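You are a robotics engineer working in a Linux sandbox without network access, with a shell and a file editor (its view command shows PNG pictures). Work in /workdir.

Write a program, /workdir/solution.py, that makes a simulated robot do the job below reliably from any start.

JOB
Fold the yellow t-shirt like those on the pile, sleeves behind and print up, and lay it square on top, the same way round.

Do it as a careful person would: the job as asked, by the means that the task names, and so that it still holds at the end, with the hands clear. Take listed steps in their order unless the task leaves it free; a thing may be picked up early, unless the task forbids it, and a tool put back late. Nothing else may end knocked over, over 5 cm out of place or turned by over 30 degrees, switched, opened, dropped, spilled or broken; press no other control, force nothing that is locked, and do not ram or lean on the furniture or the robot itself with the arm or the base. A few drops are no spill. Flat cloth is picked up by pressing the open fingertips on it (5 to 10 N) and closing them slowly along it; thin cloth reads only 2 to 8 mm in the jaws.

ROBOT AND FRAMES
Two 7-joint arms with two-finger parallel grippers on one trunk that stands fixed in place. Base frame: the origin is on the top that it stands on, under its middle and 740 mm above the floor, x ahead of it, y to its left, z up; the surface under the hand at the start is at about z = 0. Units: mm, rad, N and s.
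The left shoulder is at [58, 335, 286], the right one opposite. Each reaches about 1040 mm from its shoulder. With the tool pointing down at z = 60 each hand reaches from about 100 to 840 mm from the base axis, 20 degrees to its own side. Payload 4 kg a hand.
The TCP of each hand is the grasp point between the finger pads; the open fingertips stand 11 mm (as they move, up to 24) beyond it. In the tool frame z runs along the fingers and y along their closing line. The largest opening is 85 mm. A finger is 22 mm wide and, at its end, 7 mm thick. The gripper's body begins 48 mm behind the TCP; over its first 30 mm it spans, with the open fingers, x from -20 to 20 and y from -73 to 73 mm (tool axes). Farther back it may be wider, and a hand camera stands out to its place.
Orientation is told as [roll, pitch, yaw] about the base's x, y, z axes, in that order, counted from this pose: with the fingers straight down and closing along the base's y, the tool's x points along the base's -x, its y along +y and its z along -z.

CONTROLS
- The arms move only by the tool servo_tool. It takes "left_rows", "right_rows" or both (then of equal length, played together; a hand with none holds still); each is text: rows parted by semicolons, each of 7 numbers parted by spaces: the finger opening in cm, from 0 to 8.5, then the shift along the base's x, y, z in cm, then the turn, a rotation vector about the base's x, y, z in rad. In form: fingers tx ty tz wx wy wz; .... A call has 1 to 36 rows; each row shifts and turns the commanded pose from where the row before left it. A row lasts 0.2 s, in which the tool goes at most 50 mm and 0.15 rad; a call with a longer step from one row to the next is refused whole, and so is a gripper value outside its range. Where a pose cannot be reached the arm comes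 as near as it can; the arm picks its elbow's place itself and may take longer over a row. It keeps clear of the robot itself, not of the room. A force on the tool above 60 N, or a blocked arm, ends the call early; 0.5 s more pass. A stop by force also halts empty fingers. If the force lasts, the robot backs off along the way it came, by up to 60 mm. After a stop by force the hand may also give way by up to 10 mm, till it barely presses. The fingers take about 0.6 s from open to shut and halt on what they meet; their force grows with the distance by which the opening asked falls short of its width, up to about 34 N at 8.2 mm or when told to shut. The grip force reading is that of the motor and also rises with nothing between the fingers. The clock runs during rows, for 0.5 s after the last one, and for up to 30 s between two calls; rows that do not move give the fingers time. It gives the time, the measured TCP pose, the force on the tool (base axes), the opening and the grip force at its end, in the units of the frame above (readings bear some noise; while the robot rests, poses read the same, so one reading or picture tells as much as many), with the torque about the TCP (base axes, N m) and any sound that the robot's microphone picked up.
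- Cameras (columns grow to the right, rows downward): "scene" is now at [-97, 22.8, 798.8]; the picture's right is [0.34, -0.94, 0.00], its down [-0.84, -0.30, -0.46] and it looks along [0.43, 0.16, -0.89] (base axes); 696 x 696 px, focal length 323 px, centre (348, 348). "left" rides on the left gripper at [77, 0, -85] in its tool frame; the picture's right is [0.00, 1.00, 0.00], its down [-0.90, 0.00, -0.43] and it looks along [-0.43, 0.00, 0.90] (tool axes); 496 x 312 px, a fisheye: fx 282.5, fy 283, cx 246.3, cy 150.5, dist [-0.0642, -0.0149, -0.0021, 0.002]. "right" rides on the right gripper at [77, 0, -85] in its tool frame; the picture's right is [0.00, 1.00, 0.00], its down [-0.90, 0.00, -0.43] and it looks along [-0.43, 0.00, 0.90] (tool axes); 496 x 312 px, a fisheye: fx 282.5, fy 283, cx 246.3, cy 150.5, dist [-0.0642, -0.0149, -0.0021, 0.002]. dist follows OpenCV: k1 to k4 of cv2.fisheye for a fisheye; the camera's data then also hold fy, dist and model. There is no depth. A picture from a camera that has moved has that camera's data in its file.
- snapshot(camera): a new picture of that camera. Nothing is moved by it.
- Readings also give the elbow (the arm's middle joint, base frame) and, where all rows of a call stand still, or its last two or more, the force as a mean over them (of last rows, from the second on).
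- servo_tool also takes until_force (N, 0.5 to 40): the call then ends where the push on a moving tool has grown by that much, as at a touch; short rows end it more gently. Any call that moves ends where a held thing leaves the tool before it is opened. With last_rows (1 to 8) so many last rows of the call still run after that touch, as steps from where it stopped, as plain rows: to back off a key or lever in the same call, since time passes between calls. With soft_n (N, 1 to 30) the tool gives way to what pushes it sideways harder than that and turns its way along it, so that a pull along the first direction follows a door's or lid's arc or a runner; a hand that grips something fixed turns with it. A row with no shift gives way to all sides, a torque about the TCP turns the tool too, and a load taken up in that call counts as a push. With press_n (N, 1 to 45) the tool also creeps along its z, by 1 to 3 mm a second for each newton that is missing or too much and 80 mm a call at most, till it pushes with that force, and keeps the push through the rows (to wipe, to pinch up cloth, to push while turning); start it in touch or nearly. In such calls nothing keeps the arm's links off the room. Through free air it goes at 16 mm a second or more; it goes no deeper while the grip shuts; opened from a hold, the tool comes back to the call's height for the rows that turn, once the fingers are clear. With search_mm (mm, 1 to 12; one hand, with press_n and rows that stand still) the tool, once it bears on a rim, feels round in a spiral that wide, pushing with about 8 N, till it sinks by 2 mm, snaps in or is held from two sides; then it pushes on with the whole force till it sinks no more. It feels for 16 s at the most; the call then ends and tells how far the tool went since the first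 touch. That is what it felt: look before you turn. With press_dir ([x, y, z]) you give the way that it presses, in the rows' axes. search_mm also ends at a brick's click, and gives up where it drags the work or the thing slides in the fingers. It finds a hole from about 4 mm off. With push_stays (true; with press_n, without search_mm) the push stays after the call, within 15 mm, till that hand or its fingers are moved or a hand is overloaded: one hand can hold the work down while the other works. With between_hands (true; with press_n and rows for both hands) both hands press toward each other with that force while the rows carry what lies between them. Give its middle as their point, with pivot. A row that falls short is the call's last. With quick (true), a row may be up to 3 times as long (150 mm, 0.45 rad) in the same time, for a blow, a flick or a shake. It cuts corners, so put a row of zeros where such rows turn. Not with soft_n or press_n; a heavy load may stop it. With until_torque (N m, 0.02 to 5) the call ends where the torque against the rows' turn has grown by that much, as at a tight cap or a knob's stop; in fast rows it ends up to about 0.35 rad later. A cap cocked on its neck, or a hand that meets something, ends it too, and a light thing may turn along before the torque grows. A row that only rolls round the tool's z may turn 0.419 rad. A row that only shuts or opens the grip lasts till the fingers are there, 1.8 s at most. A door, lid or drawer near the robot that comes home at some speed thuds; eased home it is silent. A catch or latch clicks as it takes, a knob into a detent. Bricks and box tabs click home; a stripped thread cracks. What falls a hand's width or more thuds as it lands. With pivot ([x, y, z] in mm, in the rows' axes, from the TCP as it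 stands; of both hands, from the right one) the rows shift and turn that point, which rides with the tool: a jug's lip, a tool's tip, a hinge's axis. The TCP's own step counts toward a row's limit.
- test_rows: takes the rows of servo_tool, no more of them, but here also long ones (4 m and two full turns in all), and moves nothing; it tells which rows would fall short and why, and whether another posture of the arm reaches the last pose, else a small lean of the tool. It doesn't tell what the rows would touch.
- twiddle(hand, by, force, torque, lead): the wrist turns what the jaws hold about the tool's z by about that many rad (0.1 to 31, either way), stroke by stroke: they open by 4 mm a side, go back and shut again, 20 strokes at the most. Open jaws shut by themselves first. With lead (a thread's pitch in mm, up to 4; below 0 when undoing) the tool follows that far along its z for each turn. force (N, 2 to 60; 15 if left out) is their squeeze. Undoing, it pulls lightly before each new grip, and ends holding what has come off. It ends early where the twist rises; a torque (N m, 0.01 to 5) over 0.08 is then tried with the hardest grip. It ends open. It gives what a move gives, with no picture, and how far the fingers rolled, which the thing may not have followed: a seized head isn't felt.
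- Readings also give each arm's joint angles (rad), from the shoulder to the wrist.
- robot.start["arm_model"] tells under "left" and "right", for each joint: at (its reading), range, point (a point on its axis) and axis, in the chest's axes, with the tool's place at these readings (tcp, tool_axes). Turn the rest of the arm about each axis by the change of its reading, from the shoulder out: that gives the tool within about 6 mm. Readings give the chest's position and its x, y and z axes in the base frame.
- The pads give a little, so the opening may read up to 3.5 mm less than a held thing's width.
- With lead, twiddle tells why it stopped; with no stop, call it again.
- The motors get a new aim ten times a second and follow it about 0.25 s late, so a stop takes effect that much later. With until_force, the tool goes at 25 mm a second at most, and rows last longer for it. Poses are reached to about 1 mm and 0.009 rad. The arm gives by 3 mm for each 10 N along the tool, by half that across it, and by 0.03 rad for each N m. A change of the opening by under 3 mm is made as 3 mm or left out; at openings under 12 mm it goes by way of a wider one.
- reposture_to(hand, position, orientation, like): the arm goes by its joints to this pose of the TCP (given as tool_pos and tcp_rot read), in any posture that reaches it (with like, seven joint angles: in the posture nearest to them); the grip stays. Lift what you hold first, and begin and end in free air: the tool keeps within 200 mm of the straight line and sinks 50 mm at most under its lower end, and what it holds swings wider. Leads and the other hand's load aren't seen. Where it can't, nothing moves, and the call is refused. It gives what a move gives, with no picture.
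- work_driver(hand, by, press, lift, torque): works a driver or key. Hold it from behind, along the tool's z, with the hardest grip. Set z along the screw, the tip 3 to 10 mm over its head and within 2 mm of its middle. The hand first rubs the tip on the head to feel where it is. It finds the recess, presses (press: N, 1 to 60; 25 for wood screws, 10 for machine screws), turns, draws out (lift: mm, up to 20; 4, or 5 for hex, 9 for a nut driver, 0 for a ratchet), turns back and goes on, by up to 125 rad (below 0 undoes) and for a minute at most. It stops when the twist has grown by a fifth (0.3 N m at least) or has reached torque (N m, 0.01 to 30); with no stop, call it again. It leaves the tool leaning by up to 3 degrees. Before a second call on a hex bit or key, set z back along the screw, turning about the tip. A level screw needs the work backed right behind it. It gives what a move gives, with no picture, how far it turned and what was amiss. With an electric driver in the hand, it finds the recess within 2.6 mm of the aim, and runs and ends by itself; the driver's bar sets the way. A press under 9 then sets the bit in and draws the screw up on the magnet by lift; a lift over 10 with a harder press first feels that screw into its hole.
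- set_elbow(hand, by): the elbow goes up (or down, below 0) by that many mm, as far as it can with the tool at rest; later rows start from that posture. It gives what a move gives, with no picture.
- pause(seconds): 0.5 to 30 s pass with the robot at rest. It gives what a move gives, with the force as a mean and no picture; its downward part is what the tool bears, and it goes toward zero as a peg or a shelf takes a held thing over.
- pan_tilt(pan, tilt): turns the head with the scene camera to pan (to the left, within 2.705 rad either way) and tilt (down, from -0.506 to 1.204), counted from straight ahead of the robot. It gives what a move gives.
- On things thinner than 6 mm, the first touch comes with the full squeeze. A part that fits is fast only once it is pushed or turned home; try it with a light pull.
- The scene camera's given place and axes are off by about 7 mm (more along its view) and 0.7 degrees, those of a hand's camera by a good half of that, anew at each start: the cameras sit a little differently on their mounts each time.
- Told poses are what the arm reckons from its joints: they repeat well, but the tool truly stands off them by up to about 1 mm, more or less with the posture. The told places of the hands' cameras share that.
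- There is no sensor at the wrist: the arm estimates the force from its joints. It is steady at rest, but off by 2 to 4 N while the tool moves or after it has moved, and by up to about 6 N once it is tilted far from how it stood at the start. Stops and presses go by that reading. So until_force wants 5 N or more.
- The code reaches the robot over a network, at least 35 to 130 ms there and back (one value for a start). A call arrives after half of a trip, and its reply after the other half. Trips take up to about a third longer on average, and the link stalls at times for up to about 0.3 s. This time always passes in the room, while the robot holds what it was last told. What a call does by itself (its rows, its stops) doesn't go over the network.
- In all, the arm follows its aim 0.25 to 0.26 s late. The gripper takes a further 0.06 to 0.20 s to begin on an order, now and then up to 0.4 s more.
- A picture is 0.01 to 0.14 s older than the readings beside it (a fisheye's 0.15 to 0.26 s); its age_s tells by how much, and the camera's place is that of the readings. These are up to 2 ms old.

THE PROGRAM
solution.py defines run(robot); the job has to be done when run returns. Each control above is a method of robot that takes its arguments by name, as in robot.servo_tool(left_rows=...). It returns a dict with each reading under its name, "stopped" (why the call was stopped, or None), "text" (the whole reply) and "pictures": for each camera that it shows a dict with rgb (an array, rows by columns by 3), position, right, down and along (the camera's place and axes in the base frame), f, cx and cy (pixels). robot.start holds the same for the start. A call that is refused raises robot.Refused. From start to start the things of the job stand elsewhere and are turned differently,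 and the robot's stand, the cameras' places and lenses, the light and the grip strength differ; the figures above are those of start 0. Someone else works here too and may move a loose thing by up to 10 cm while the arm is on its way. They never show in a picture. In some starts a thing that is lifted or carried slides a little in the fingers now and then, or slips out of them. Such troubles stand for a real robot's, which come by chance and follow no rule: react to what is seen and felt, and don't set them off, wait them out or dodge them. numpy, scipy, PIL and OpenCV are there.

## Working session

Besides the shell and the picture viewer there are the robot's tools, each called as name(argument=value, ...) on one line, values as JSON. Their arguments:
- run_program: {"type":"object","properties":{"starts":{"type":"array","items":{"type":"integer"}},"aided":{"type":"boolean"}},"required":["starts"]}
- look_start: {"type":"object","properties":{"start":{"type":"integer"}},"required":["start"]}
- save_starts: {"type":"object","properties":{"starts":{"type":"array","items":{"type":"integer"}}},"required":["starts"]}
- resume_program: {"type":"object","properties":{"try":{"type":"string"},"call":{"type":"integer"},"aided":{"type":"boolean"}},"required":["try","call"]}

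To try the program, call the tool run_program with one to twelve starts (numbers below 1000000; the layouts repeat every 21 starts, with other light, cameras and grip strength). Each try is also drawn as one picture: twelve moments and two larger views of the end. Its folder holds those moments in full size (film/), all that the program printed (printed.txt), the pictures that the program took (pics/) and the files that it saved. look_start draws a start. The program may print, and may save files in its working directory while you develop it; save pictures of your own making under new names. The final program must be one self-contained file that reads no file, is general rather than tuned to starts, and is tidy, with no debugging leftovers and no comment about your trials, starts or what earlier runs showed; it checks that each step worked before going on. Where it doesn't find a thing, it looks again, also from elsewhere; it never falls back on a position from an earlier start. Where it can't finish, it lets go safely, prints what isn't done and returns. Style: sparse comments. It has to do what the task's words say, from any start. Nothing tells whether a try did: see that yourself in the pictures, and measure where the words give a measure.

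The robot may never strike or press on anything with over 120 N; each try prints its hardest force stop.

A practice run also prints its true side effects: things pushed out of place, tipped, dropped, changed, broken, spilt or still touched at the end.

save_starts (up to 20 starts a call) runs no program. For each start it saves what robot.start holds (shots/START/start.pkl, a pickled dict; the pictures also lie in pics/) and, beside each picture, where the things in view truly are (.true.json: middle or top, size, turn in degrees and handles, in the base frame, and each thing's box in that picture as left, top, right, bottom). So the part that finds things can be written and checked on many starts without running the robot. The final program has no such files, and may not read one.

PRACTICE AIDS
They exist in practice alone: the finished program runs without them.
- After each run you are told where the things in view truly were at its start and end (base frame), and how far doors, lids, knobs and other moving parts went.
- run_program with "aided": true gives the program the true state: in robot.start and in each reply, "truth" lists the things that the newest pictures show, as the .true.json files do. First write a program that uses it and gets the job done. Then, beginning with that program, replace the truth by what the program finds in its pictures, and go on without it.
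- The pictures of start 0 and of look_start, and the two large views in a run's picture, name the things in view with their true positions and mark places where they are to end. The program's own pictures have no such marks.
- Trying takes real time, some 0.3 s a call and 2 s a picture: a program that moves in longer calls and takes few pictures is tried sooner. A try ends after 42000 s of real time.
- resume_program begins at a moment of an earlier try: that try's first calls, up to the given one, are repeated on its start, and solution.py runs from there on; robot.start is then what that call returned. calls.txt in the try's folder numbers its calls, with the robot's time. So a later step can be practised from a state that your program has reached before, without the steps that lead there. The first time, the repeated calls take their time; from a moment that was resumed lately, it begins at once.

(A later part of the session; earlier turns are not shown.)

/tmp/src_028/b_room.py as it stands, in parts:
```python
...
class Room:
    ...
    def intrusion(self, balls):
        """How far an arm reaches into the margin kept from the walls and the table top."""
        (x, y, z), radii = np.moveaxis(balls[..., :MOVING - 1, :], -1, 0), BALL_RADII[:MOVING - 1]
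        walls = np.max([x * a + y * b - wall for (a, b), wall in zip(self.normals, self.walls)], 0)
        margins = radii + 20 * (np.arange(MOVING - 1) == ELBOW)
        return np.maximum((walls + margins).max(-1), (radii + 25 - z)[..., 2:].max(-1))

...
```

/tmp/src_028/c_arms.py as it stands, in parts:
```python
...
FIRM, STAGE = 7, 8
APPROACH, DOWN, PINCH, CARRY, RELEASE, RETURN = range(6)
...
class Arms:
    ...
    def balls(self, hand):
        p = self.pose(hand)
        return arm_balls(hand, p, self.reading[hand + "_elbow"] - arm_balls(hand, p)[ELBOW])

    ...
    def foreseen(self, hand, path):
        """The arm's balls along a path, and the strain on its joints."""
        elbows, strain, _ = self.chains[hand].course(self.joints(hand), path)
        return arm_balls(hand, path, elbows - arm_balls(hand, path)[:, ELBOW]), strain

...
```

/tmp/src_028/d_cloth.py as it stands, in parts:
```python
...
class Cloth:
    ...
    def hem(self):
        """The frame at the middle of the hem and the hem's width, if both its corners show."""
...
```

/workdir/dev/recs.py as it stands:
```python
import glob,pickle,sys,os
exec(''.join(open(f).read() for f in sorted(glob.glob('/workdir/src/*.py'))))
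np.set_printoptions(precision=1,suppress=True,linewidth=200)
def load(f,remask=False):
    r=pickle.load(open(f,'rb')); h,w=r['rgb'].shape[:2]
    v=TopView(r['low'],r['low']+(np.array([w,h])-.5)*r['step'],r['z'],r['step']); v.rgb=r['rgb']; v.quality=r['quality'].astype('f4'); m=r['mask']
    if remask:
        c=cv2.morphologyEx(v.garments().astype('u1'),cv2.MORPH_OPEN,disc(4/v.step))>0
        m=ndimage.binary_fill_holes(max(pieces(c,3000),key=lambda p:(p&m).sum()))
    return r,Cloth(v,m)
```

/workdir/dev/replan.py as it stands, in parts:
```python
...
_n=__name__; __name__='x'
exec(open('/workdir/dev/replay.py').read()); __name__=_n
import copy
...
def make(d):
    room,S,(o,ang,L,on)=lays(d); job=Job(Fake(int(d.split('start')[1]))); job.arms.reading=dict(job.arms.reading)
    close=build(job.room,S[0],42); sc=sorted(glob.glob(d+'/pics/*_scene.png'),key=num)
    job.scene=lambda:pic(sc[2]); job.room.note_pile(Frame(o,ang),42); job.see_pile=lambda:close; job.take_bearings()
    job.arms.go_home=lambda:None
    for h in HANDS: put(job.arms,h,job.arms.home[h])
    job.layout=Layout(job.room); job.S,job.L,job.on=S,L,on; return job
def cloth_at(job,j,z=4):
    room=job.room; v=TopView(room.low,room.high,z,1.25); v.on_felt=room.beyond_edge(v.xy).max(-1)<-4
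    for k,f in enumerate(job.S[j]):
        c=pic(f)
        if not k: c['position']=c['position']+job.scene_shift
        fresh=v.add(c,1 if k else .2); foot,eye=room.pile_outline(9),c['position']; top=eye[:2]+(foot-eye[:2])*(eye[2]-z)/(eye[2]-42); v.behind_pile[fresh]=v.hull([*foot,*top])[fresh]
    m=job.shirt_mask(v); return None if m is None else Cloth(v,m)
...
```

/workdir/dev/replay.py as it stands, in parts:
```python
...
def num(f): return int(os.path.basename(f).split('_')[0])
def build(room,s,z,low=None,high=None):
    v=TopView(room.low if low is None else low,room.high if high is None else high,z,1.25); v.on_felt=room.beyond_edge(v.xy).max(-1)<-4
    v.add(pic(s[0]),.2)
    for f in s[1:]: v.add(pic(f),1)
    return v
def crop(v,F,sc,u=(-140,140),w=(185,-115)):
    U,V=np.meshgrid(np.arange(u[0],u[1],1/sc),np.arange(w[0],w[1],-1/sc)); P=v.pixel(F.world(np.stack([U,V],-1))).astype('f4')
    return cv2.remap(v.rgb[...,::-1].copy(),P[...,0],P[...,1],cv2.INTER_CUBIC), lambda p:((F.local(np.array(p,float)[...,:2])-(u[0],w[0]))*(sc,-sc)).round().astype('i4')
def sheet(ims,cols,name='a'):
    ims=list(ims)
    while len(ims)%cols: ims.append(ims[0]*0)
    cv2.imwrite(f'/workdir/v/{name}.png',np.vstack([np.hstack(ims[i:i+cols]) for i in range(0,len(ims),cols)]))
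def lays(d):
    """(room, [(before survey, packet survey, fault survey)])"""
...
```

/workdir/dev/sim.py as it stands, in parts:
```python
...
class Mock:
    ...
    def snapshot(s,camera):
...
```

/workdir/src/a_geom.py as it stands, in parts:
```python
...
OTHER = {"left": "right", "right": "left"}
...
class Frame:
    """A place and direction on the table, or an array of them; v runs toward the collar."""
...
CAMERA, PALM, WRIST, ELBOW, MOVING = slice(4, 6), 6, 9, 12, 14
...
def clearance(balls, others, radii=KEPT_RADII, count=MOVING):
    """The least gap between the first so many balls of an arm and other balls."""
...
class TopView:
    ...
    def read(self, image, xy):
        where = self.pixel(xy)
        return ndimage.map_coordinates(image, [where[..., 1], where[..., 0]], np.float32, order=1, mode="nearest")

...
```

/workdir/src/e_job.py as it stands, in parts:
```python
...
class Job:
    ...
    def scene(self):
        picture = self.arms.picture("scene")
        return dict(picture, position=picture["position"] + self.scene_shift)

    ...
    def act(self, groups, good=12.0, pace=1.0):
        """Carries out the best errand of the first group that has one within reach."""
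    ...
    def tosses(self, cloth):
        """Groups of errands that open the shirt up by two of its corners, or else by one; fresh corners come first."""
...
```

View /workdir/v/a.png

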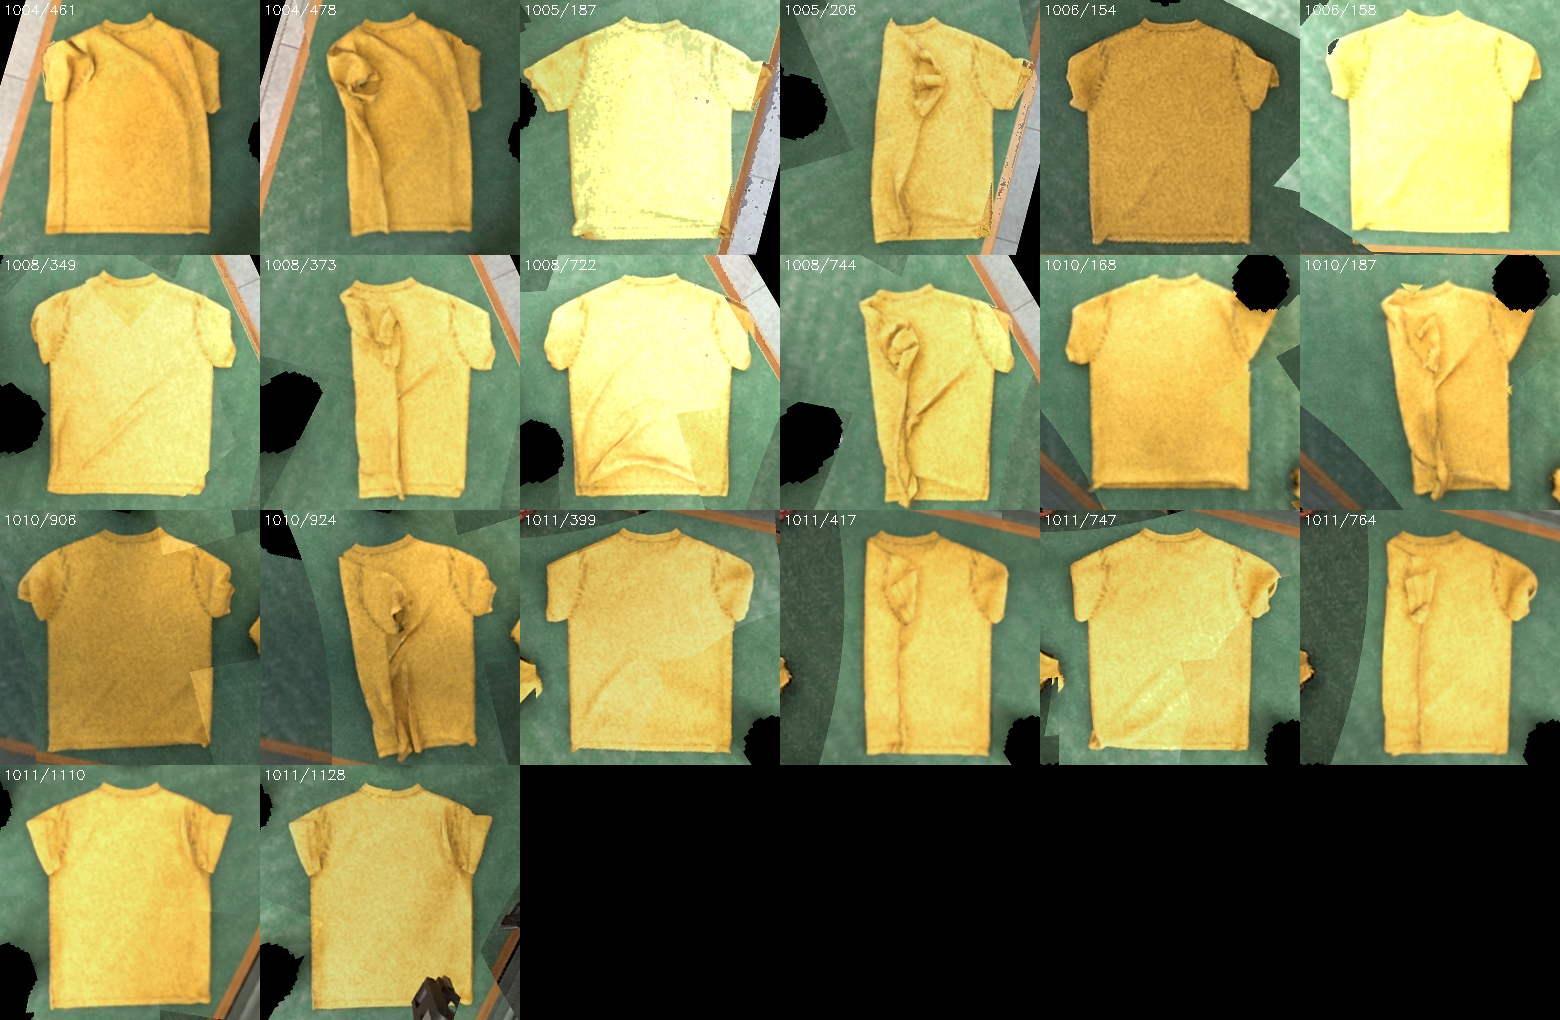

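```bash
cd /workdir && python3 dev/replay.py 1 6 '028_start100[48]' '028_start101*' ; python3 dev/faults.py 026 027 2>&1 | awk '{print $1, $0}' | sed 's/ .*print/ print/' | cut -c1-130; grep -v "servo_tool$\|snapshot$\|test_rows$\|reposture_to$" runs/028_start10*/calls.txt | head -20
```

```text
1004/209 poke 1.22 rim 0.48 pu -1.03 pv -0.18 nu -0.34 nv 0.05 ang 0.41 pw 0.09
1004/696 poke 0.88 rim 0.49 pu -0.07 pv -0.05 nu -0.03 nv 0.09 ang 0.03 pw 0.52
1008/275 poke 1.59 rim 0.58 pu -1.13 pv -0.39 nu -0.84 nv -0.44 ang -0.03 pw 0.29
1008/555 poke 0.57 rim 0.86 pu -0.85 pv -0.43 nu -0.46 nv -0.35 ang 0.17 pw 0.27
1008/913 poke 0.66 rim 0.81 pu 0.53 pv -0.74 nu 0.54 nv -0.76 ang 0.16 pw 1.23
1010/635 poke 2.25 rim 0.74 pu 0.40 pv 0.05 nu 1.11 nv 0.08 ang 0.85 pw 0.79
1010/1125 poke 0.78 rim 0.38 pu -1.10 pv 0.45 nu -1.02 nv 0.66 ang -0.22 pw 0.56
1011/299 poke 1.44 rim 1.26 pu -0.08 pv -0.42 nu -0.49 nv -0.48 ang -0.44 pw 1.30
1011/575 poke 1.14 rim 1.32 pu -0.51 pv -0.30 nu -0.84 nv -0.08 ang -0.46 pw 0.47
1011/961 poke 2.53 rim 1.51 pu -0.30 pv -0.18 nu 0.30 nv -0.02 ang 0.52 pw 0.70
1011/1187 poke 0.91 rim 0.65 pu -0.39 pv -0.25 nu -0.03 nv -0.15 ang 0.26 pw 0.56
252/13 print [9, 14] 92 neck [2, 101] a -3 | T [-92, 85, -124, 102] [4, 105] 79.0
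252/14 print [6, 9] 92 neck [5, 99] a 0 | T [-92, 78, -125, 101] [3, 104] 80.0
252/15 print [5, 10] 94 neck [5, 100] a 0 | T [-92, 78, -125, 101] [3, 104] 80.0
252/16 print [6, 12] 89 neck [-1, 97] a -3 | T [-95, 84, -125, 102] [1, 103] 76.0
255/11 print [-14, 5] 86 neck [-12, 93] a 1 | T [-115, 79, -114, 87] [-9, 93] 82.0
255/12 print [-10, 4] 86 neck [-9, 95] a 1 | T [-111, 80, -117, 87] [-6, 95] 82.0
255/13 print [-12, 0] 87 neck [-11, 91] a 0 | T [-111, 80, -116, 87] [-6, 95] 82.0
255/14 print [-9, 3] 86 neck [-8, 93] a 1 | T [-112, 81, -118, 85] [-6, 92] 78.0
256/11 print [-11, 9] 91 neck [-19, 99] a -4 | T [-103, 73, -106, 100] [-18, 100] 81.0
256/12 print [-9, 6] 90 neck [-13, 96] a -2 | T [-96, 79, -104, 96] [-10, 99] 80.0
256/13 print [-7, 8] 90 neck [-12, 97] a -2 | T [-96, 79, -104, 96] [-10, 99] 80.0
256/14 print [-9, 9] 90 neck [-14, 98] a -2 | T [-102, 77, -106, 97] [-14, 101] 77.0
261/15 print [6, 11] 89 neck [10, 97] a 2 | T [-76, 102, -105, 108] [4, 108] 86.0
261/16 print [2, 12] 86 neck [5, 101] a 2 | T [-80, 96, -103, 97] [-3, 109] 86.0
261/17 print [1, 16] 89 neck [4, 104] a 1 | T [-76, 100, -103, 101] [1, 109] 86.0
261/18 print [2, 16] 89 neck [6, 103] a 2 | T [-81, 101, -104, 96] [2, 109] 78.0
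274/09 print [-5, -18] 90 neck [-7, 73] a -1 | T [-83, 97, -113, 79] [-3, 83] 77.0
274/10 print [-4, -18] 90 neck [-6, 73] a -1 | T [-83, 97, -113, 79] [-3, 83] 77.0
274/11 print [-8, -20] 86 neck [-23, 61] a -7 | T [-84, 97, -115, 80] [-8, 79] 80.0
274/12 print [-8, -18] 90 neck [-13, 73] a -2 | T [-84, 93, -116, 79] [-7, 81] 73.0
278/13 print [7, 0] 91 neck [-9, 93] a -7 | T [-109, 93, -112, 91] [-15, 95] 82.0
278/14 print [7, -1] 92 neck [-10, 92] a -7 | T [-109, 93, -111, 91] [-15, 95] 82.0
278/15 print [15, -6] 87 neck [-9, 83] a -10 | T [-93, 95, -116, 87] [-13, 90] 85.0
278/16 print [13, -6] 87 neck [-6, 85] a -8 | T [-94, 95, -118, 87] [-12, 92] 83.0
283/11 print [-6, 21] 95 neck [2, 99] a 4 | T [-85, 85, -104, 107] [2, 107] 84.0
283/12 print [-5, 20] 94 neck [10, 98] a 7 | T [-83, 85, -104, 108] [4, 106] 85.0
283/13 print [-9, 23] 93 neck [4, 101] a 6 | T [-87, 84, -102, 110] [2, 111] 84.0
283/14 print [-5, 23] 91 neck [6, 103] a 5 | T [-84, 87, -102, 111] [4, 114] 81.0
290/09 print [-6, -5] 91 neck [-9, 85] a -2 | T [-85, 77, -120, 90] [-7, 87] 87.0
290/10 print [-1, -2] 90 neck [-2, 88] a -1 | T [-80, 77, -119, 94] [-1, 92] 84.0
290/11 print [-4, -5] 85 neck [-7, 83] a -2 | T [-82, 77, -120, 90] [-4, 88] 83.0
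290/12 print [-3, -4] 86 neck [-6, 85] a -1 | T [-84, 85, -114, 93] [-5, 93] 78.0
296/18 print [-10, 16] 95 neck [-11, 101] a -1 | T [-88, 109, -114, 121] [-9, 110] 82.0
296/29 print [-10, 16] 93 neck [8, 97] a 9 | T [-88, 111, -112, 105] [11, 111] 78.0
296/30 print [-8, 15] 91 neck [1, 102] a 4 | T [-89, 110, -111, 105] [9, 110] 77.0
296/40 print [2, 21] 95 neck [19, 100] a 9 | T [-91, 91, -96, 106] [8, 110] 81.0
296/41 print [2, 17] 90 neck [5, 99] a 1 | T [-99, 94, -96, 98] [6, 109] 75.0
300/11 print [-3, 5] 94 neck [8, 106] a 5 | T [-99, 77, -119, 91] [0, 94] 85.0
300/12 print [-5, 4] 89 neck [-6, 92] a 0 | T [-103, 79, -119, 94] [-4, 101] 77.0
301/14 print [-6, 18] 92 neck [7, 112] a 5 | T [-82, 74, -115, 112] [25, 97] 82.0
301/15 print [-9, 19] 91 neck [-1, 110] a 3 | T [-83, 74, -115, 117] [16, 100] 76.0
302/13 print [-7, 17] 76 neck [6, 97] a 6 | T [-90, 86, -106, 112] [-6, 93] 88.0
302/48 print [1, 27] 94 neck [-18, 111] a -9 | T [-96, 96, -104, 106] [-17, 108] 91.0
302/49 print [0, 30] 92 neck [-19, 113] a -9 | T [-97, 95, -105, 108] [-19, 115] 78.0
305/09 print [-3, 5] 89 neck [4, 94] a 3 | T [-101, 88, -106, 96] [8, 93] 79.0
305/22 print [5, 2] 90 neck [1, 91] a -2 | T [-79, 95, -106, 96] [1, 93] 87.0
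305/23 print [5, 6] 90 neck [3, 92] a -1 | T [-83, 99, -106, 95] [1, 96] 82.0
306/09 print [-2, -1] 87 neck [-2, 90] a 0 | T [-104, 95, -127, 86] [-5, 91] 81.0
306/10 print [0, 1] 83 neck [-3, 91] a -1 | T [-107, 95, -128, 89] [-11, 91] 76.0
306/21 print [-3, -3] 90 neck [-17, 89] a -6 | T [-103, 112, -119, 84] [-24, 94] 79.0
306/30 print [7, -2] 86 neck [1, 89] a -3 | T [-76, 83, -117, 97] [-1, 88] 88.0
306/31 print [7, 1] 86 neck [-2, 92] a -4 | T [-76, 83, -117, 97] [-2, 94] 78.0
307/13 print [-16, 21] 90 neck [-19, 112] a -1 | T [-83, 96, -101, 114] [-16, 104] 86.0
307/31 print [-6, 26] 92 neck [-8, 115] a -1 | T [-84, 86, -104, 108] [-5, 116] 78.0
307/32 print [-7, 26] 87 neck [-10, 115] a -1 | T [-84, 86, -104, 112] [-7, 118] 72.0
307/41 print [-13, 17] 89 neck [-9, 107] a 2 | T [-91, 89, -106, 114] [-6, 112] 79.0
308/26 print [0, -8] 90 neck [-4, 88] a -2 | T [-101, 85, -125, 89] [-3, 94] 77.0
308/27 print [-1, -7] 90 neck [-6, 87] a -2 | T [-102, 86, -126, 90] [-4, 96] 71.0
310/22 print [3, 17] 89 neck [5, 105] a 1 | T [-111, 95, -94, 98] [-1, 110] 80.0
310/36 print [3, 8] 90 neck [4, 100] a 1 | T [-91, 83, -112, 95] [6, 101] 78.0
310/37 print [0, 9] 89 neck [2, 100] a 1 | T [-94, 82, -111, 94] [3, 102] 74.0
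312/09 print [-8, -7] 92 neck [-17, 86] a -4 | T [-94, 88, -119, 91] [-17, 91] 76.0
312/10 print [-7, -6] 89 neck [-16, 84] a -4 | T [-94, 87, -118, 94] [-18, 95] 75.0
313/17 print [4, 0] 85 neck [3, 91] a 0 | T [-84, 86, -107, 93] [-1, 98] 85.0
313/18 print [4, -1] 86 neck [6, 87] a 1 | T [-83, 82, -106, 96] [-4, 102] 81.0
314/11 print [0, 8] 89 neck [9, 97] a 4 | T [-85, 83, -111, 104] [10, 103] 80.0
314/12 print [-2, 11] 87 neck [5, 99] a 3 | T [-93, 90, -111, 104] [8, 104] 76.0
```

```bash
cd /workdir && awk 'NR<=185 {d=$2-p; p=$2; c=substr($4,1,2); if(c=="sn") printf "[P%d] ",$1; else if(c=="te") printf "t "; else if(c=="re") printf "r "; else printf "%.1f ",d}' runs/028_start1005/calls.txt; cat > /tmp/r7.py <<'EOF'
import sys
__name__='x'
exec(open('/workdir/dev/replay.py').read())
d=glob.glob(f'/workdir/runs/*_start{sys.argv[1]}')[-1]; room,S,_=lays(d); ims=[]; print('\n',room.normals,room.edges,room.walls)
for s in S:
    if int(sys.argv[2])<=num(s[0])<=int(sys.argv[3]):
        im,px=crop(build(room,s,4),Frame((0,0),0.),.4,(-550,650),(700,-200)); im=im[:,::-1].copy(); cv2.putText(im,str(num(s[0])),(3,14),0,.5,(255,255,255),1); ims.append(im)
sheet(ims,4)
EOF
python3 /tmp/r7.py 1005 0 190
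```

```text
4.1 r [P3] 4.2 [P5] 2.4 [P7] 3.8 [P9] [P10] t t t t t t t t t t t t t t t t t t t t t t t t t t t t t t t t t t t t t t t t t t t t t t t t [P59] 3.5 [P61] 3.4 t 4.4 1.7 2.6 3.9 1.4 4.2 1.6 2.2 [P72] [P73] 4.1 [P75] 3.2 t 3.4 1.0 2.6 3.7 3.0 4.2 1.8 6.0 r [P87] [P88] 3.9 [P90] 1.8 [P92] 5.0 t 4.1 1.2 3.0 4.4 3.1 1.0 1.4 2.0 4.7 [P104] [P105] 2.3 [P107] 3.2 t 4.0 1.1 2.6 4.3 0.8 1.9 3.6 1.8 4.4 r [P120] [P121] 3.0 [P123] 2.7 [P125] 2.4 t 4.7 1.6 2.6 4.1 6.6 5.1 2.1 5.2 r [P137] [P138] 4.1 [P140] 1.9 [P142] 3.8 t 5.1 1.2 2.6 3.7 2.8 4.3 2.3 4.3 r [P154] [P155] 3.7 [P157] 1.8 [P159] 2.6 r t t t t t 3.5 1.5 3.0 3.2 1.9 3.1 [P173] 3.3 [P175] 1.8 [P177] 3.0 [P179] [P180] 4.4 [P182] 3.1 [P184] 3.1 
 [[ 0.  1.]
 [-1.  0.]
 [-0. -1.]
 [ 1. -0.]] [710. 156. 442. 484.] [810. 188. 542. 884.]
```

View /workdir/v/a.png

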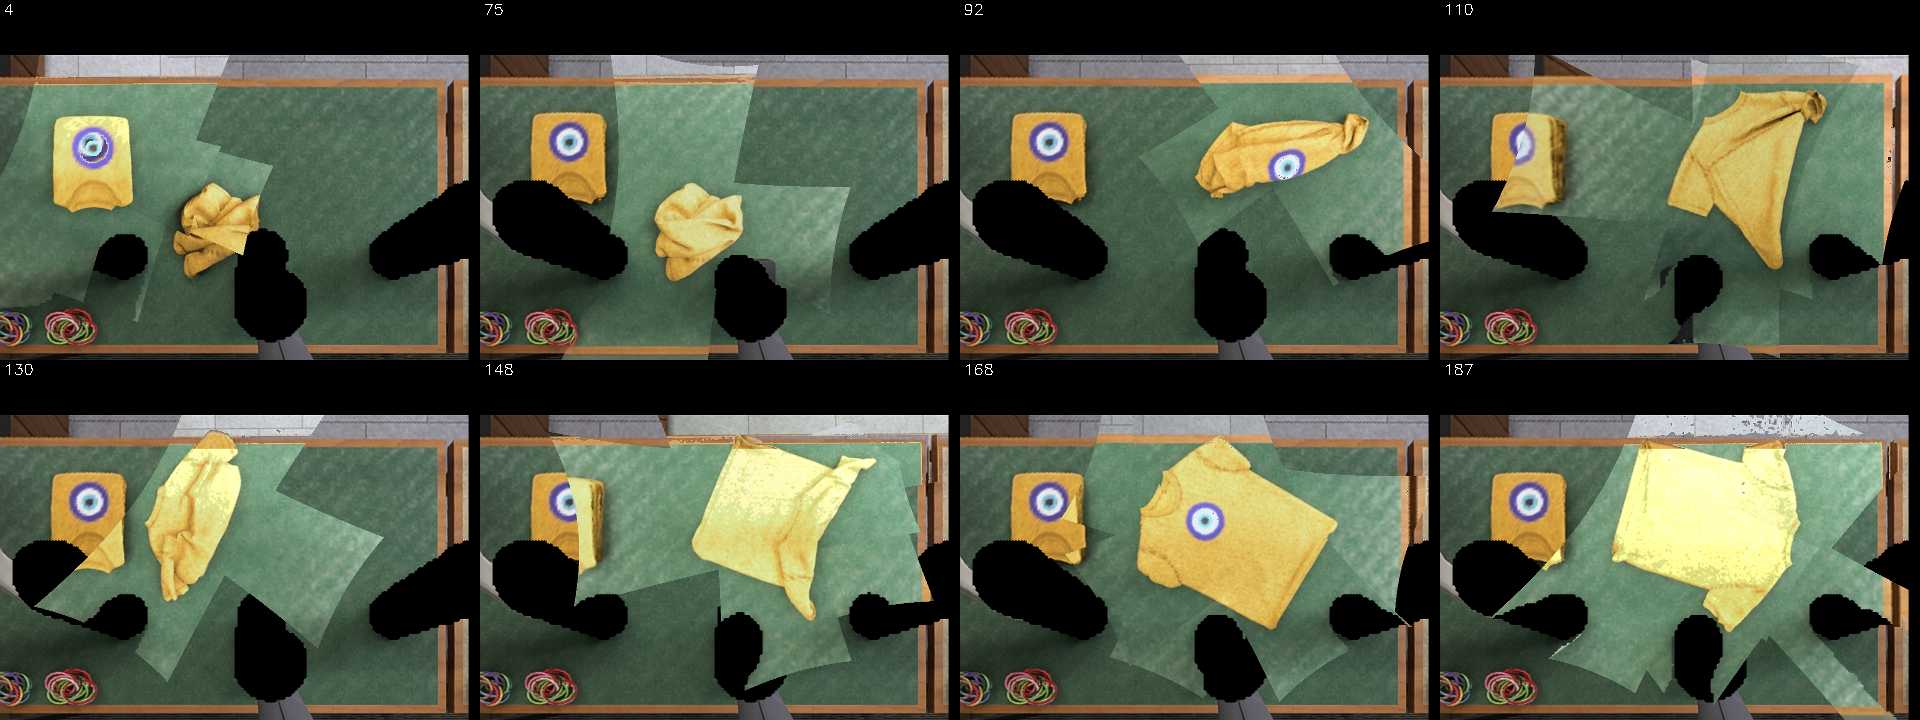

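```bash
cd /workdir && cat > /tmp/r8.py <<'EOF'
import sys
__name__='x'
exec(open('/workdir/dev/replan.py').read())
job=make('/workdir/runs/028_start1005'); job.spot_cost=np.zeros(len(job.layout.spots.angle)); print(job.room.edges,job.room.walls,job.scenes[0]['position'])
def carry_out(arms,plan,pace):
    print('cost',plan.cost)
    for h,p in plan.paths.items():
        b,_=arms.foreseen(h,p); o=arms.foreseen(OTHER[h],plan.paths[OTHER[h]])[0] if len(plan.paths)==2 else arms.balls(OTHER[h])[None].repeat(len(p),0); print(h,plan.errand[h][0].at)
        if SHOW:
          for k in range(len(p)):
            if p[k,STAGE] in(PINCH,CARRY): print('  ',int(p[k,STAGE]),p[k,:3].round(),p[k,3:6].round(1),'wrist',b[k,WRIST].round(),'elbow',b[k,ELBOW].round(),'intr',job.room.intrusion(b[k]).round(),'clear',clearance(b[k],o[k]).round())
for j in (1,2,3):
    SHOW=j==3; c=cloth_at(job,j); print(num(job.S[j][0]),bool(c.hem())); job.act(job.tosses(c))
EOF
OMP_NUM_THREADS=1 python3 /tmp/r8.py
```

```text
[714. 152. 442. 484.] [814. 184. 542. 884.] [-101.3   21.2  795. ]
75 False
cost 3.4444970463024362
right [ 22.8 160.7]
92 False
cost 0.780548121490775
right [ 384.5 -345.7]
left [258.8  34.7]
110 False
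cost 4.552986504373926
right [ 441.5 -291. ]
   2 [ 442. -291.    4.] [0.3 0.  0. ] wrist [ 442. -291.  338.] elbow [ 313. -329.  622.] intr -46.0 clear 282.0
   3 [ 440. -291.   53.] [0.3 0.  0. ] wrist [ 440. -291.  387.] elbow [ 272. -335.  649.] intr -95.0 clear 282.0
   3 [ 438. -291.  102.] [0.3 0.  0. ] wrist [ 438. -291.  436.] elbow [ 232. -338.  670.] intr -116.0 clear 282.0
   3 [ 435. -292.  173.] [0.3 0.  0. ] wrist [ 435. -292.  507.] elbow [ 182. -340.  688.] intr -114.0 clear 282.0
   3 [ 431. -292.  244.] [0.3 0.  0. ] wrist [ 431. -292.  578.] elbow [ 144. -339.  698.] intr -115.0 clear 282.0
   3 [ 428. -292.  314.] [0.3 0.  0. ] wrist [ 428. -292.  648.] elbow [ 121. -339.  702.] intr -115.0 clear 247.0
   3 [ 424. -292.  385.] [0.3 0.  0. ] wrist [ 424. -292.  719.] elbow [ 113. -338.  703.] intr -116.0 clear 203.0
   3 [ 449. -234.  385.] [0.5 0.  0. ] wrist [ 449. -234.  719.] elbow [ 149. -330.  697.] intr -124.0 clear 209.0
   3 [ 474. -175.  385.] [0.6 0.  0. ] wrist [ 474. -175.  719.] elbow [ 192. -313.  685.] intr -141.0 clear 218.0
   3 [ 498. -116.  385.] [0.7 0.  0. ] wrist [ 498. -116.  719.] elbow [ 237. -284.  665.] intr -170.0 clear 226.0
   3 [516. -52. 385.] [0.8 0.  0. ] wrist [516. -52. 719.] elbow [ 276. -241.  636.] intr -213.0 clear 221.0
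   3 [533.  12. 385.] [0.9 0.1 0. ] wrist [492.  12. 716.] elbow [ 278. -200.  621.] intr -254.0 clear 204.0
   3 [551.  75. 385.] [1.1 0.2 0.1] wrist [468.  34. 706.] elbow [ 269. -195.  625.] intr -259.0 clear 172.0
   3 [548.  64. 328.] [1.1 0.1 0.1] wrist [506.  22. 657.] elbow [ 292. -205.  614.] intr -249.0 clear 162.0
   3 [530.  -0. 269.] [1.1 0.  0. ] wrist [530.  -0. 603.] elbow [ 305. -220.  610.] intr -234.0 clear 151.0
   3 [513. -65. 210.] [1.1 0.  0. ] wrist [513. -65. 544.] elbow [ 287. -265.  634.] intr -189.0 clear 163.0
   3 [ 496. -129.  150.] [1.1 0.  0. ] wrist [ 496. -129.  484.] elbow [ 280. -296.  643.] intr -158.0 clear 165.0
   3 [ 479. -193.   91.] [1.1 0.  0. ] wrist [ 479. -193.  425.] elbow [ 287. -321.  640.] intr -133.0 clear 168.0
   3 [ 462. -258.   32.] [1.1 0.  0. ] wrist [ 462. -258.  366.] elbow [ 308. -347.  626.] intr -74.0 clear 169.0
   3 [ 451. -296.   10.] [1.1 0.  0. ] wrist [ 451. -296.  344.] elbow [ 315. -367.  618.] intr -52.0 clear 198.0
left [204.4  56.4]
   2 [204.  56.   4.] [-2.6  0.   0. ] wrist [204.  56. 338.] elbow [259. 176. 623.] intr -46.0 clear 254.0
   3 [203.  56.  53.] [-2.6  0.   0. ] wrist [203.  56. 387.] elbow [249. 226. 647.] intr -95.0 clear 251.0
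   3 [201.  56. 102.] [-2.6  0.   0. ] wrist [201.  56. 436.] elbow [227. 267. 667.] intr -144.0 clear 240.0
   3 [197.  56. 173.] [-2.6  0.   0. ] wrist [197.  56. 507.] elbow [180. 311. 689.] intr -215.0 clear 233.0
   3 [194.  56. 244.] [-2.6  0.   0. ] wrist [194.  56. 578.] elbow [124. 336. 702.] intr -220.0 clear 241.0
   3 [191.  55. 314.] [-2.6  0.   0.1] wrist [191.  14. 646.] elbow [146. 321. 698.] intr -242.0 clear 227.0
   3 [187.  55. 385.] [-2.6  0.   0.2] wrist [187. -28. 709.] elbow [177. 287. 688.] intr -263.0 clear 203.0
   3 [177.  79. 385.] [-2.5  0.   0.2] wrist [177.  -3. 709.] elbow [147. 308. 697.] intr -243.0 clear 209.0
   3 [166. 103. 385.] [-2.4  0.   0.2] wrist [166.  21. 709.] elbow [106. 327. 704.] intr -202.0 clear 218.0
   3 [155. 127. 385.] [-2.2  0.   0.2] wrist [155.  45. 709.] elbow [ 53. 340. 707.] intr -149.0 clear 226.0
   3 [152. 146. 385.] [-2.1  0.   0.2] wrist [152.  64. 709.] elbow [  4. 342. 703.] intr -100.0 clear 221.0
   3 [148. 165. 385.] [-2.   0.   0.2] wrist [148.  83. 709.] elbow [-34. 340. 696.] intr -62.0 clear 204.0
   3 [144. 184. 385.] [-1.9  0.   0.4] wrist [144.  62. 696.] elbow [-15. 337. 700.] intr -81.0 clear 172.0
   3 [141. 173. 328.] [-1.9 -0.1  0.4] wrist [182.  51. 636.] elbow [ 73. 340. 706.] intr -169.0 clear 162.0
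   3 [124. 108. 269.] [-1.9 -0.2  0.2] wrist [206.  27. 582.] elbow [179. 320. 690.] intr -261.0 clear 151.0
   3 [107.  44. 210.] [-1.9 -0.4  0.1] wrist [229.   3. 518.] elbow [250. 283. 659.] intr -228.0 clear 163.0
   3 [ 90. -20. 150.] [-1.9 -0.5  0. ] wrist [250. -20. 444.] elbow [312. 238. 610.] intr -162.0 clear 144.0
   3 [ 72. -85.  91.] [-1.9 -0.6 -0.1] wrist [267. -46. 360.] elbow [366. 192. 539.] intr -93.0 clear 108.0
   3 [  55. -149.   32.] [-1.9 -0.8 -0.2] wrist [280. -74. 267.] elbow [408. 153. 442.] intr -22.0 clear 72.0
   3 [  49. -171.   17.] [-1.9 -0.8 -0.4] wrist [271. -60. 241.] elbow [419. 155. 419.] intr -6.0 clear 67.0
```

View /workdir/runs/028_start1005/pics/110_scene.png

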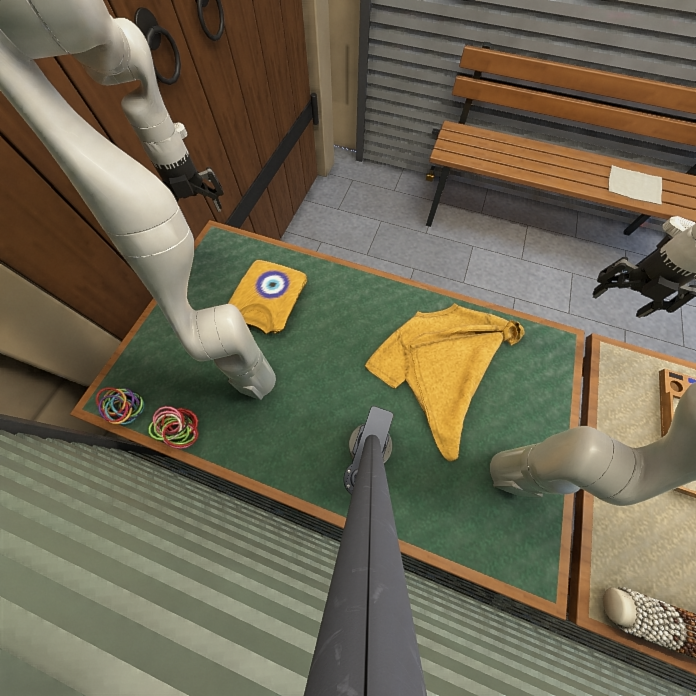

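```bash
cd /workdir && cat > solution.py <<'EOF'
import pickle
def run(robot):
    s=robot.start
    pickle.dump({k:v for k,v in s.items()},open('state.pk','wb'))
    print(s['text'][:1200])
    robot.snapshot(camera='scene'); robot.snapshot(camera='left'); robot.snapshot(camera='right')
    robot.pan_tilt(pan=1.5,tilt=0.3); robot.snapshot(camera='scene')
EOF
```

```text
(no output)
```

resume_program(try="028_start1005", call=114)

```text
start 1005: the program ran to its end; ended at 246 s after 5 calls; force stops 0; side effects: eye tee is still touched; picture: runs/030_start1005/film.png
truly, at the start (base frame, mm): yellow souvenir t-shirt middle [127.0, 113.0, 26.0], its own corners (two of the hem, then the upper outer ends) [[108.0, 113.0, 1.0], [159.0, 70.0, 1.0], [192.0, 44.0, 5.0], [40.0, 159.0, 1.0]], the middle of its top edge [166.0, 5.0, 1.0], 24% lying open; folded yellow t-shirt middle [293.0, 411.0, 31.0], turned 90.0 degrees; folded yellow t-shirt middle [294.0, 421.0, 10.0], turned 87.0 degrees
truly, at the end (base frame, mm): yellow souvenir t-shirt middle [331.0, 157.0, 245.0], its own corners (two of the hem, then the upper outer ends) [[482.0, 109.0, 58.0], [193.0, 185.0, 38.0], [123.0, 235.0, 382.0], [512.0, 94.0, 372.0]], the middle of its top edge [354.0, 235.0, 287.0], 25% lying open
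time: 243.7
left_tool_pos: [129.1, 221.4, 411.5]
left_tcp_rot: [0.056, -0.271, 1.85]
left_wrist_force: [-1.6, 0.0, 1.2]
left_torque: [0.03, -0.21, -0.37]
left_width: 2.6
left_gripper_force: 24.3
left_joint angles: [0.185, -0.295, -0.548, 1.752, -0.049, 1.901, 0.581]
left_elbow: [-62.1, 359.0, 688.3]
right_tool_pos: [492.7, 107.4, 408.2]
right_tcp_rot: [0.183, 0.211, -1.316]
right_wrist_force: [-0.7, -0.7, 0.3]
right_torque: [-0.06, -0.02, 0.09]
right_width: 3.2
right_gripper_force: 24.5
right_joint angles: [0.525, 0.621, -0.553, 0.775, 0.267, 1.534, 0.888]
right_elbow: [273.1, -214.0, 630.2]
left joints allow a turn about the tool's z of: [2.793, -2.793]
right joints allow a turn about the tool's z of: [4.189, -2.269]
chest position: [-0.0, -0.1, 285.8]
chest axes: [[1.0, 0.0, 0.0], [0.0, 1.0, 0.0], [0.0, 0.0, 1.0]]
head pan, tilt: [0.347, 1.157]
stops so far: 1
```

```bash
cd /workdir; ls runs/030_start1005/pics runs/030_start1005/film; python3 -c "
import cv2,numpy as np,glob
f=sorted(glob.glob('runs/030_start1005/pics/*scene.png'))[-2:]
cv2.imwrite('v/a.png',np.hstack([cv2.imread(x) for x in f]))"; grep -h "something outside" runs/0*/log.txt | cut -c1-260 | head -20;  grep -l "something outside" runs/0*/log.txt
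```

```text
runs/030_start1005/film:
00_0s.png
01_24s.png
02_38s.png
03_58s.png
04_81s.png
05_99s.png
06_119s.png
07_147s.png
08_173s.png
09_211s.png
10_236s.png
11_246s.png

runs/030_start1005/pics:
143_scene.json
143_scene.png
144_left.json
144_left.png
145_right.json
145_right.png
147_scene.json
147_scene.png
     !! ['the right forearm leant on something, up to 145 N', 'hardest press of base, trunk or arm so far: 120 N', 'stops so far: 1', 'stopped in row 13 (right hand): the arm was blocked (forearm on something outside); the commanded pose is now the measured on
  [44] t=87.2 (650) 4q l:[154  45 289] y0.0 q7 0.8 l[ 0.1 -0.3] el253 w85.1 F0 STOPPED stopped in row 3 (left hand): the arm was blocked (forearm on something outside); the commanded pose is now the measured one
  [47] t=90.7 (658) 4q l:[118 -44 291] y0.0 q7 0.9 l[ 0.1 -0.5] el243 w85.1 F2 STOPPED stopped in row 4 (left hand): the arm was blocked (forearm on something outside); the commanded pose is now the measured one
  [48] t=91.7 (660) 4q l:[124 -44 294] y0.0 q7 0.9 l[ 0.1 -0.5] el243 w85.1 F2 STOPPED stopped in row 2 (left hand): the arm was blocked (forearm on something outside); the commanded pose is now the measured one
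  [49] t=92.7 (664) 4q l:[120 -49 298] y0.0 q7 0.9 l[ 0.1 -0.4] el246 w85.1 F1 STOPPED stopped in row 3 (left hand): the arm was blocked (forearm on something outside); the commanded pose is now the measured one
  [50] t=94.5 (668) 9q l:[124 -24 299] y0.1 q7 0.7 l[ 0.1 -0.4] el230 w85.1 F1 STOPPED stopped in row 2 (left hand): the arm was blocked (forearm on something outside); the commanded pose is now the measured one
  [51] t=95.4 (670) 9q l:[129  -1 299] y0.1 q7 0.7 l[ 0.1 -0.3] el244 w85.1 F2 STOPPED stopped in row 2 (left hand): the arm was blocked (forearm on something outside); the commanded pose is now the measured one
  [52] t=96.3 (671) 9q l:[133  20 299] y0.2 q7 0.7 l[ 0.1 -0.3] el245 w85.1 F1 STOPPED stopped in row 2 (left hand): the arm was blocked (forearm on something outside); the commanded pose is now the measured one
  [54] t=100.0 (685) 8q l:[134  33 298] y0.2 q7 0.6 l[ 0.1 -0.3] el225 w85.1 F0 r:[166 -62 292] y-0.1 q7 0.2 l[-0.3 -0.1] el7 w85.1 F1 STOPPED stopped in row 2 (left hand): the arm was blocked (forearm on something outside); the commanded pose is now the measu
  [39] t=67.9 (331) 7q r:[ 312 -152  264] y-0.2 q7 -1.1 l[ 0. -0.] el273 w85.2 F3 STOPPED stopped in row 6 (right hand): the arm was blocked (upper arm on something outside); the commanded pose is now the measured one
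  [40] t=68.8 (332) 4q r:[ 315 -170  263] y-0.2 q7 -1.1 l[ 0. -0.] el274 w85.2 F1 STOPPED stopped in row 2 (right hand): the arm was blocked (upper arm on something outside); the commanded pose is now the measured one
  [41] t=69.7 (334) 4q r:[ 313 -170  263] y-0.2 q7 -1.1 l[ 0. -0.] el274 w85.2 F2 STOPPED stopped in row 2 (right hand): the arm was blocked (upper arm on something outside); the commanded pose is now the measured one
  [42] t=70.8 (336) 4q r:[ 312 -169  264] y-0.2 q7 -1.1 l[ 0. -0.] el274 w85.2 F2 STOPPED stopped in row 2 (right hand): the arm was blocked (upper arm on something outside); the commanded pose is now the measured one
  [43] t=71.7 (337) 4q r:[ 310 -169  264] y-0.2 q7 -1.1 l[ 0. -0.] el274 w85.2 F3 STOPPED stopped in row 2 (right hand): the arm was blocked (upper arm on something outside); the commanded pose is now the measured one
  [44] t=72.6 (339) 4q r:[ 309 -169  264] y-0.2 q7 -1.1 l[ 0. -0.] el273 w85.2 F2 STOPPED stopped in row 2 (right hand): the arm was blocked (upper arm on something outside); the commanded pose is now the measured one
  [61] t=77.6 (367) 4q r:[ 308 -170  264] y-0.2 q7 -1.1 l[ 0. -0.] el273 w85.2 F1 STOPPED stopped in row 2 (right hand): the arm was blocked (upper arm on something outside); the commanded pose is now the measured one
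  [62] t=78.4 (368) 4q r:[ 306 -170  265] y-0.2 q7 -1.1 l[ 0. -0.] el273 w85.2 F2 STOPPED stopped in row 2 (right hand): the arm was blocked (upper arm on something outside); the commanded pose is now the measured one
  [63] t=79.2 (369) 4q r:[ 305 -170  265] y-0.2 q7 -1.1 l[ 0. -0.] el273 w85.2 F2 STOPPED stopped in row 2 (right hand): the arm was blocked (upper arm on something outside); the commanded pose is now the measured one
  [64] t=80.1 (370) 4q r:[ 304 -170  265] y-0.2 q7 -1.1 l[ 0. -0.] el273 w85.2 F1 STOPPED stopped in row 2 (right hand): the arm was blocked (upper arm on something outside); the commanded pose is now the measured one
  [65] t=80.9 (371) 4q r:[ 302 -169  266] y-0.2 q7 -1.1 l[ 0. -0.] el272 w85.2 F3 STOPPED stopped in row 2 (right hand): the arm was blocked (upper arm on something outside); the commanded pose is now the measured one
runs/009_start25/log.txt
runs/012_start15/log.txt
runs/012_start2/log.txt
runs/012_start3/log.txt
runs/014_start3/log.txt
runs/018_start22/log.txt
runs/019_start105/log.txt
runs/019_start108/log.txt
runs/019_start129/log.txt
runs/019_start150/log.txt
runs/019_start66/log.txt
runs/019_start87/log.txt
runs/021_start206/log.txt
```

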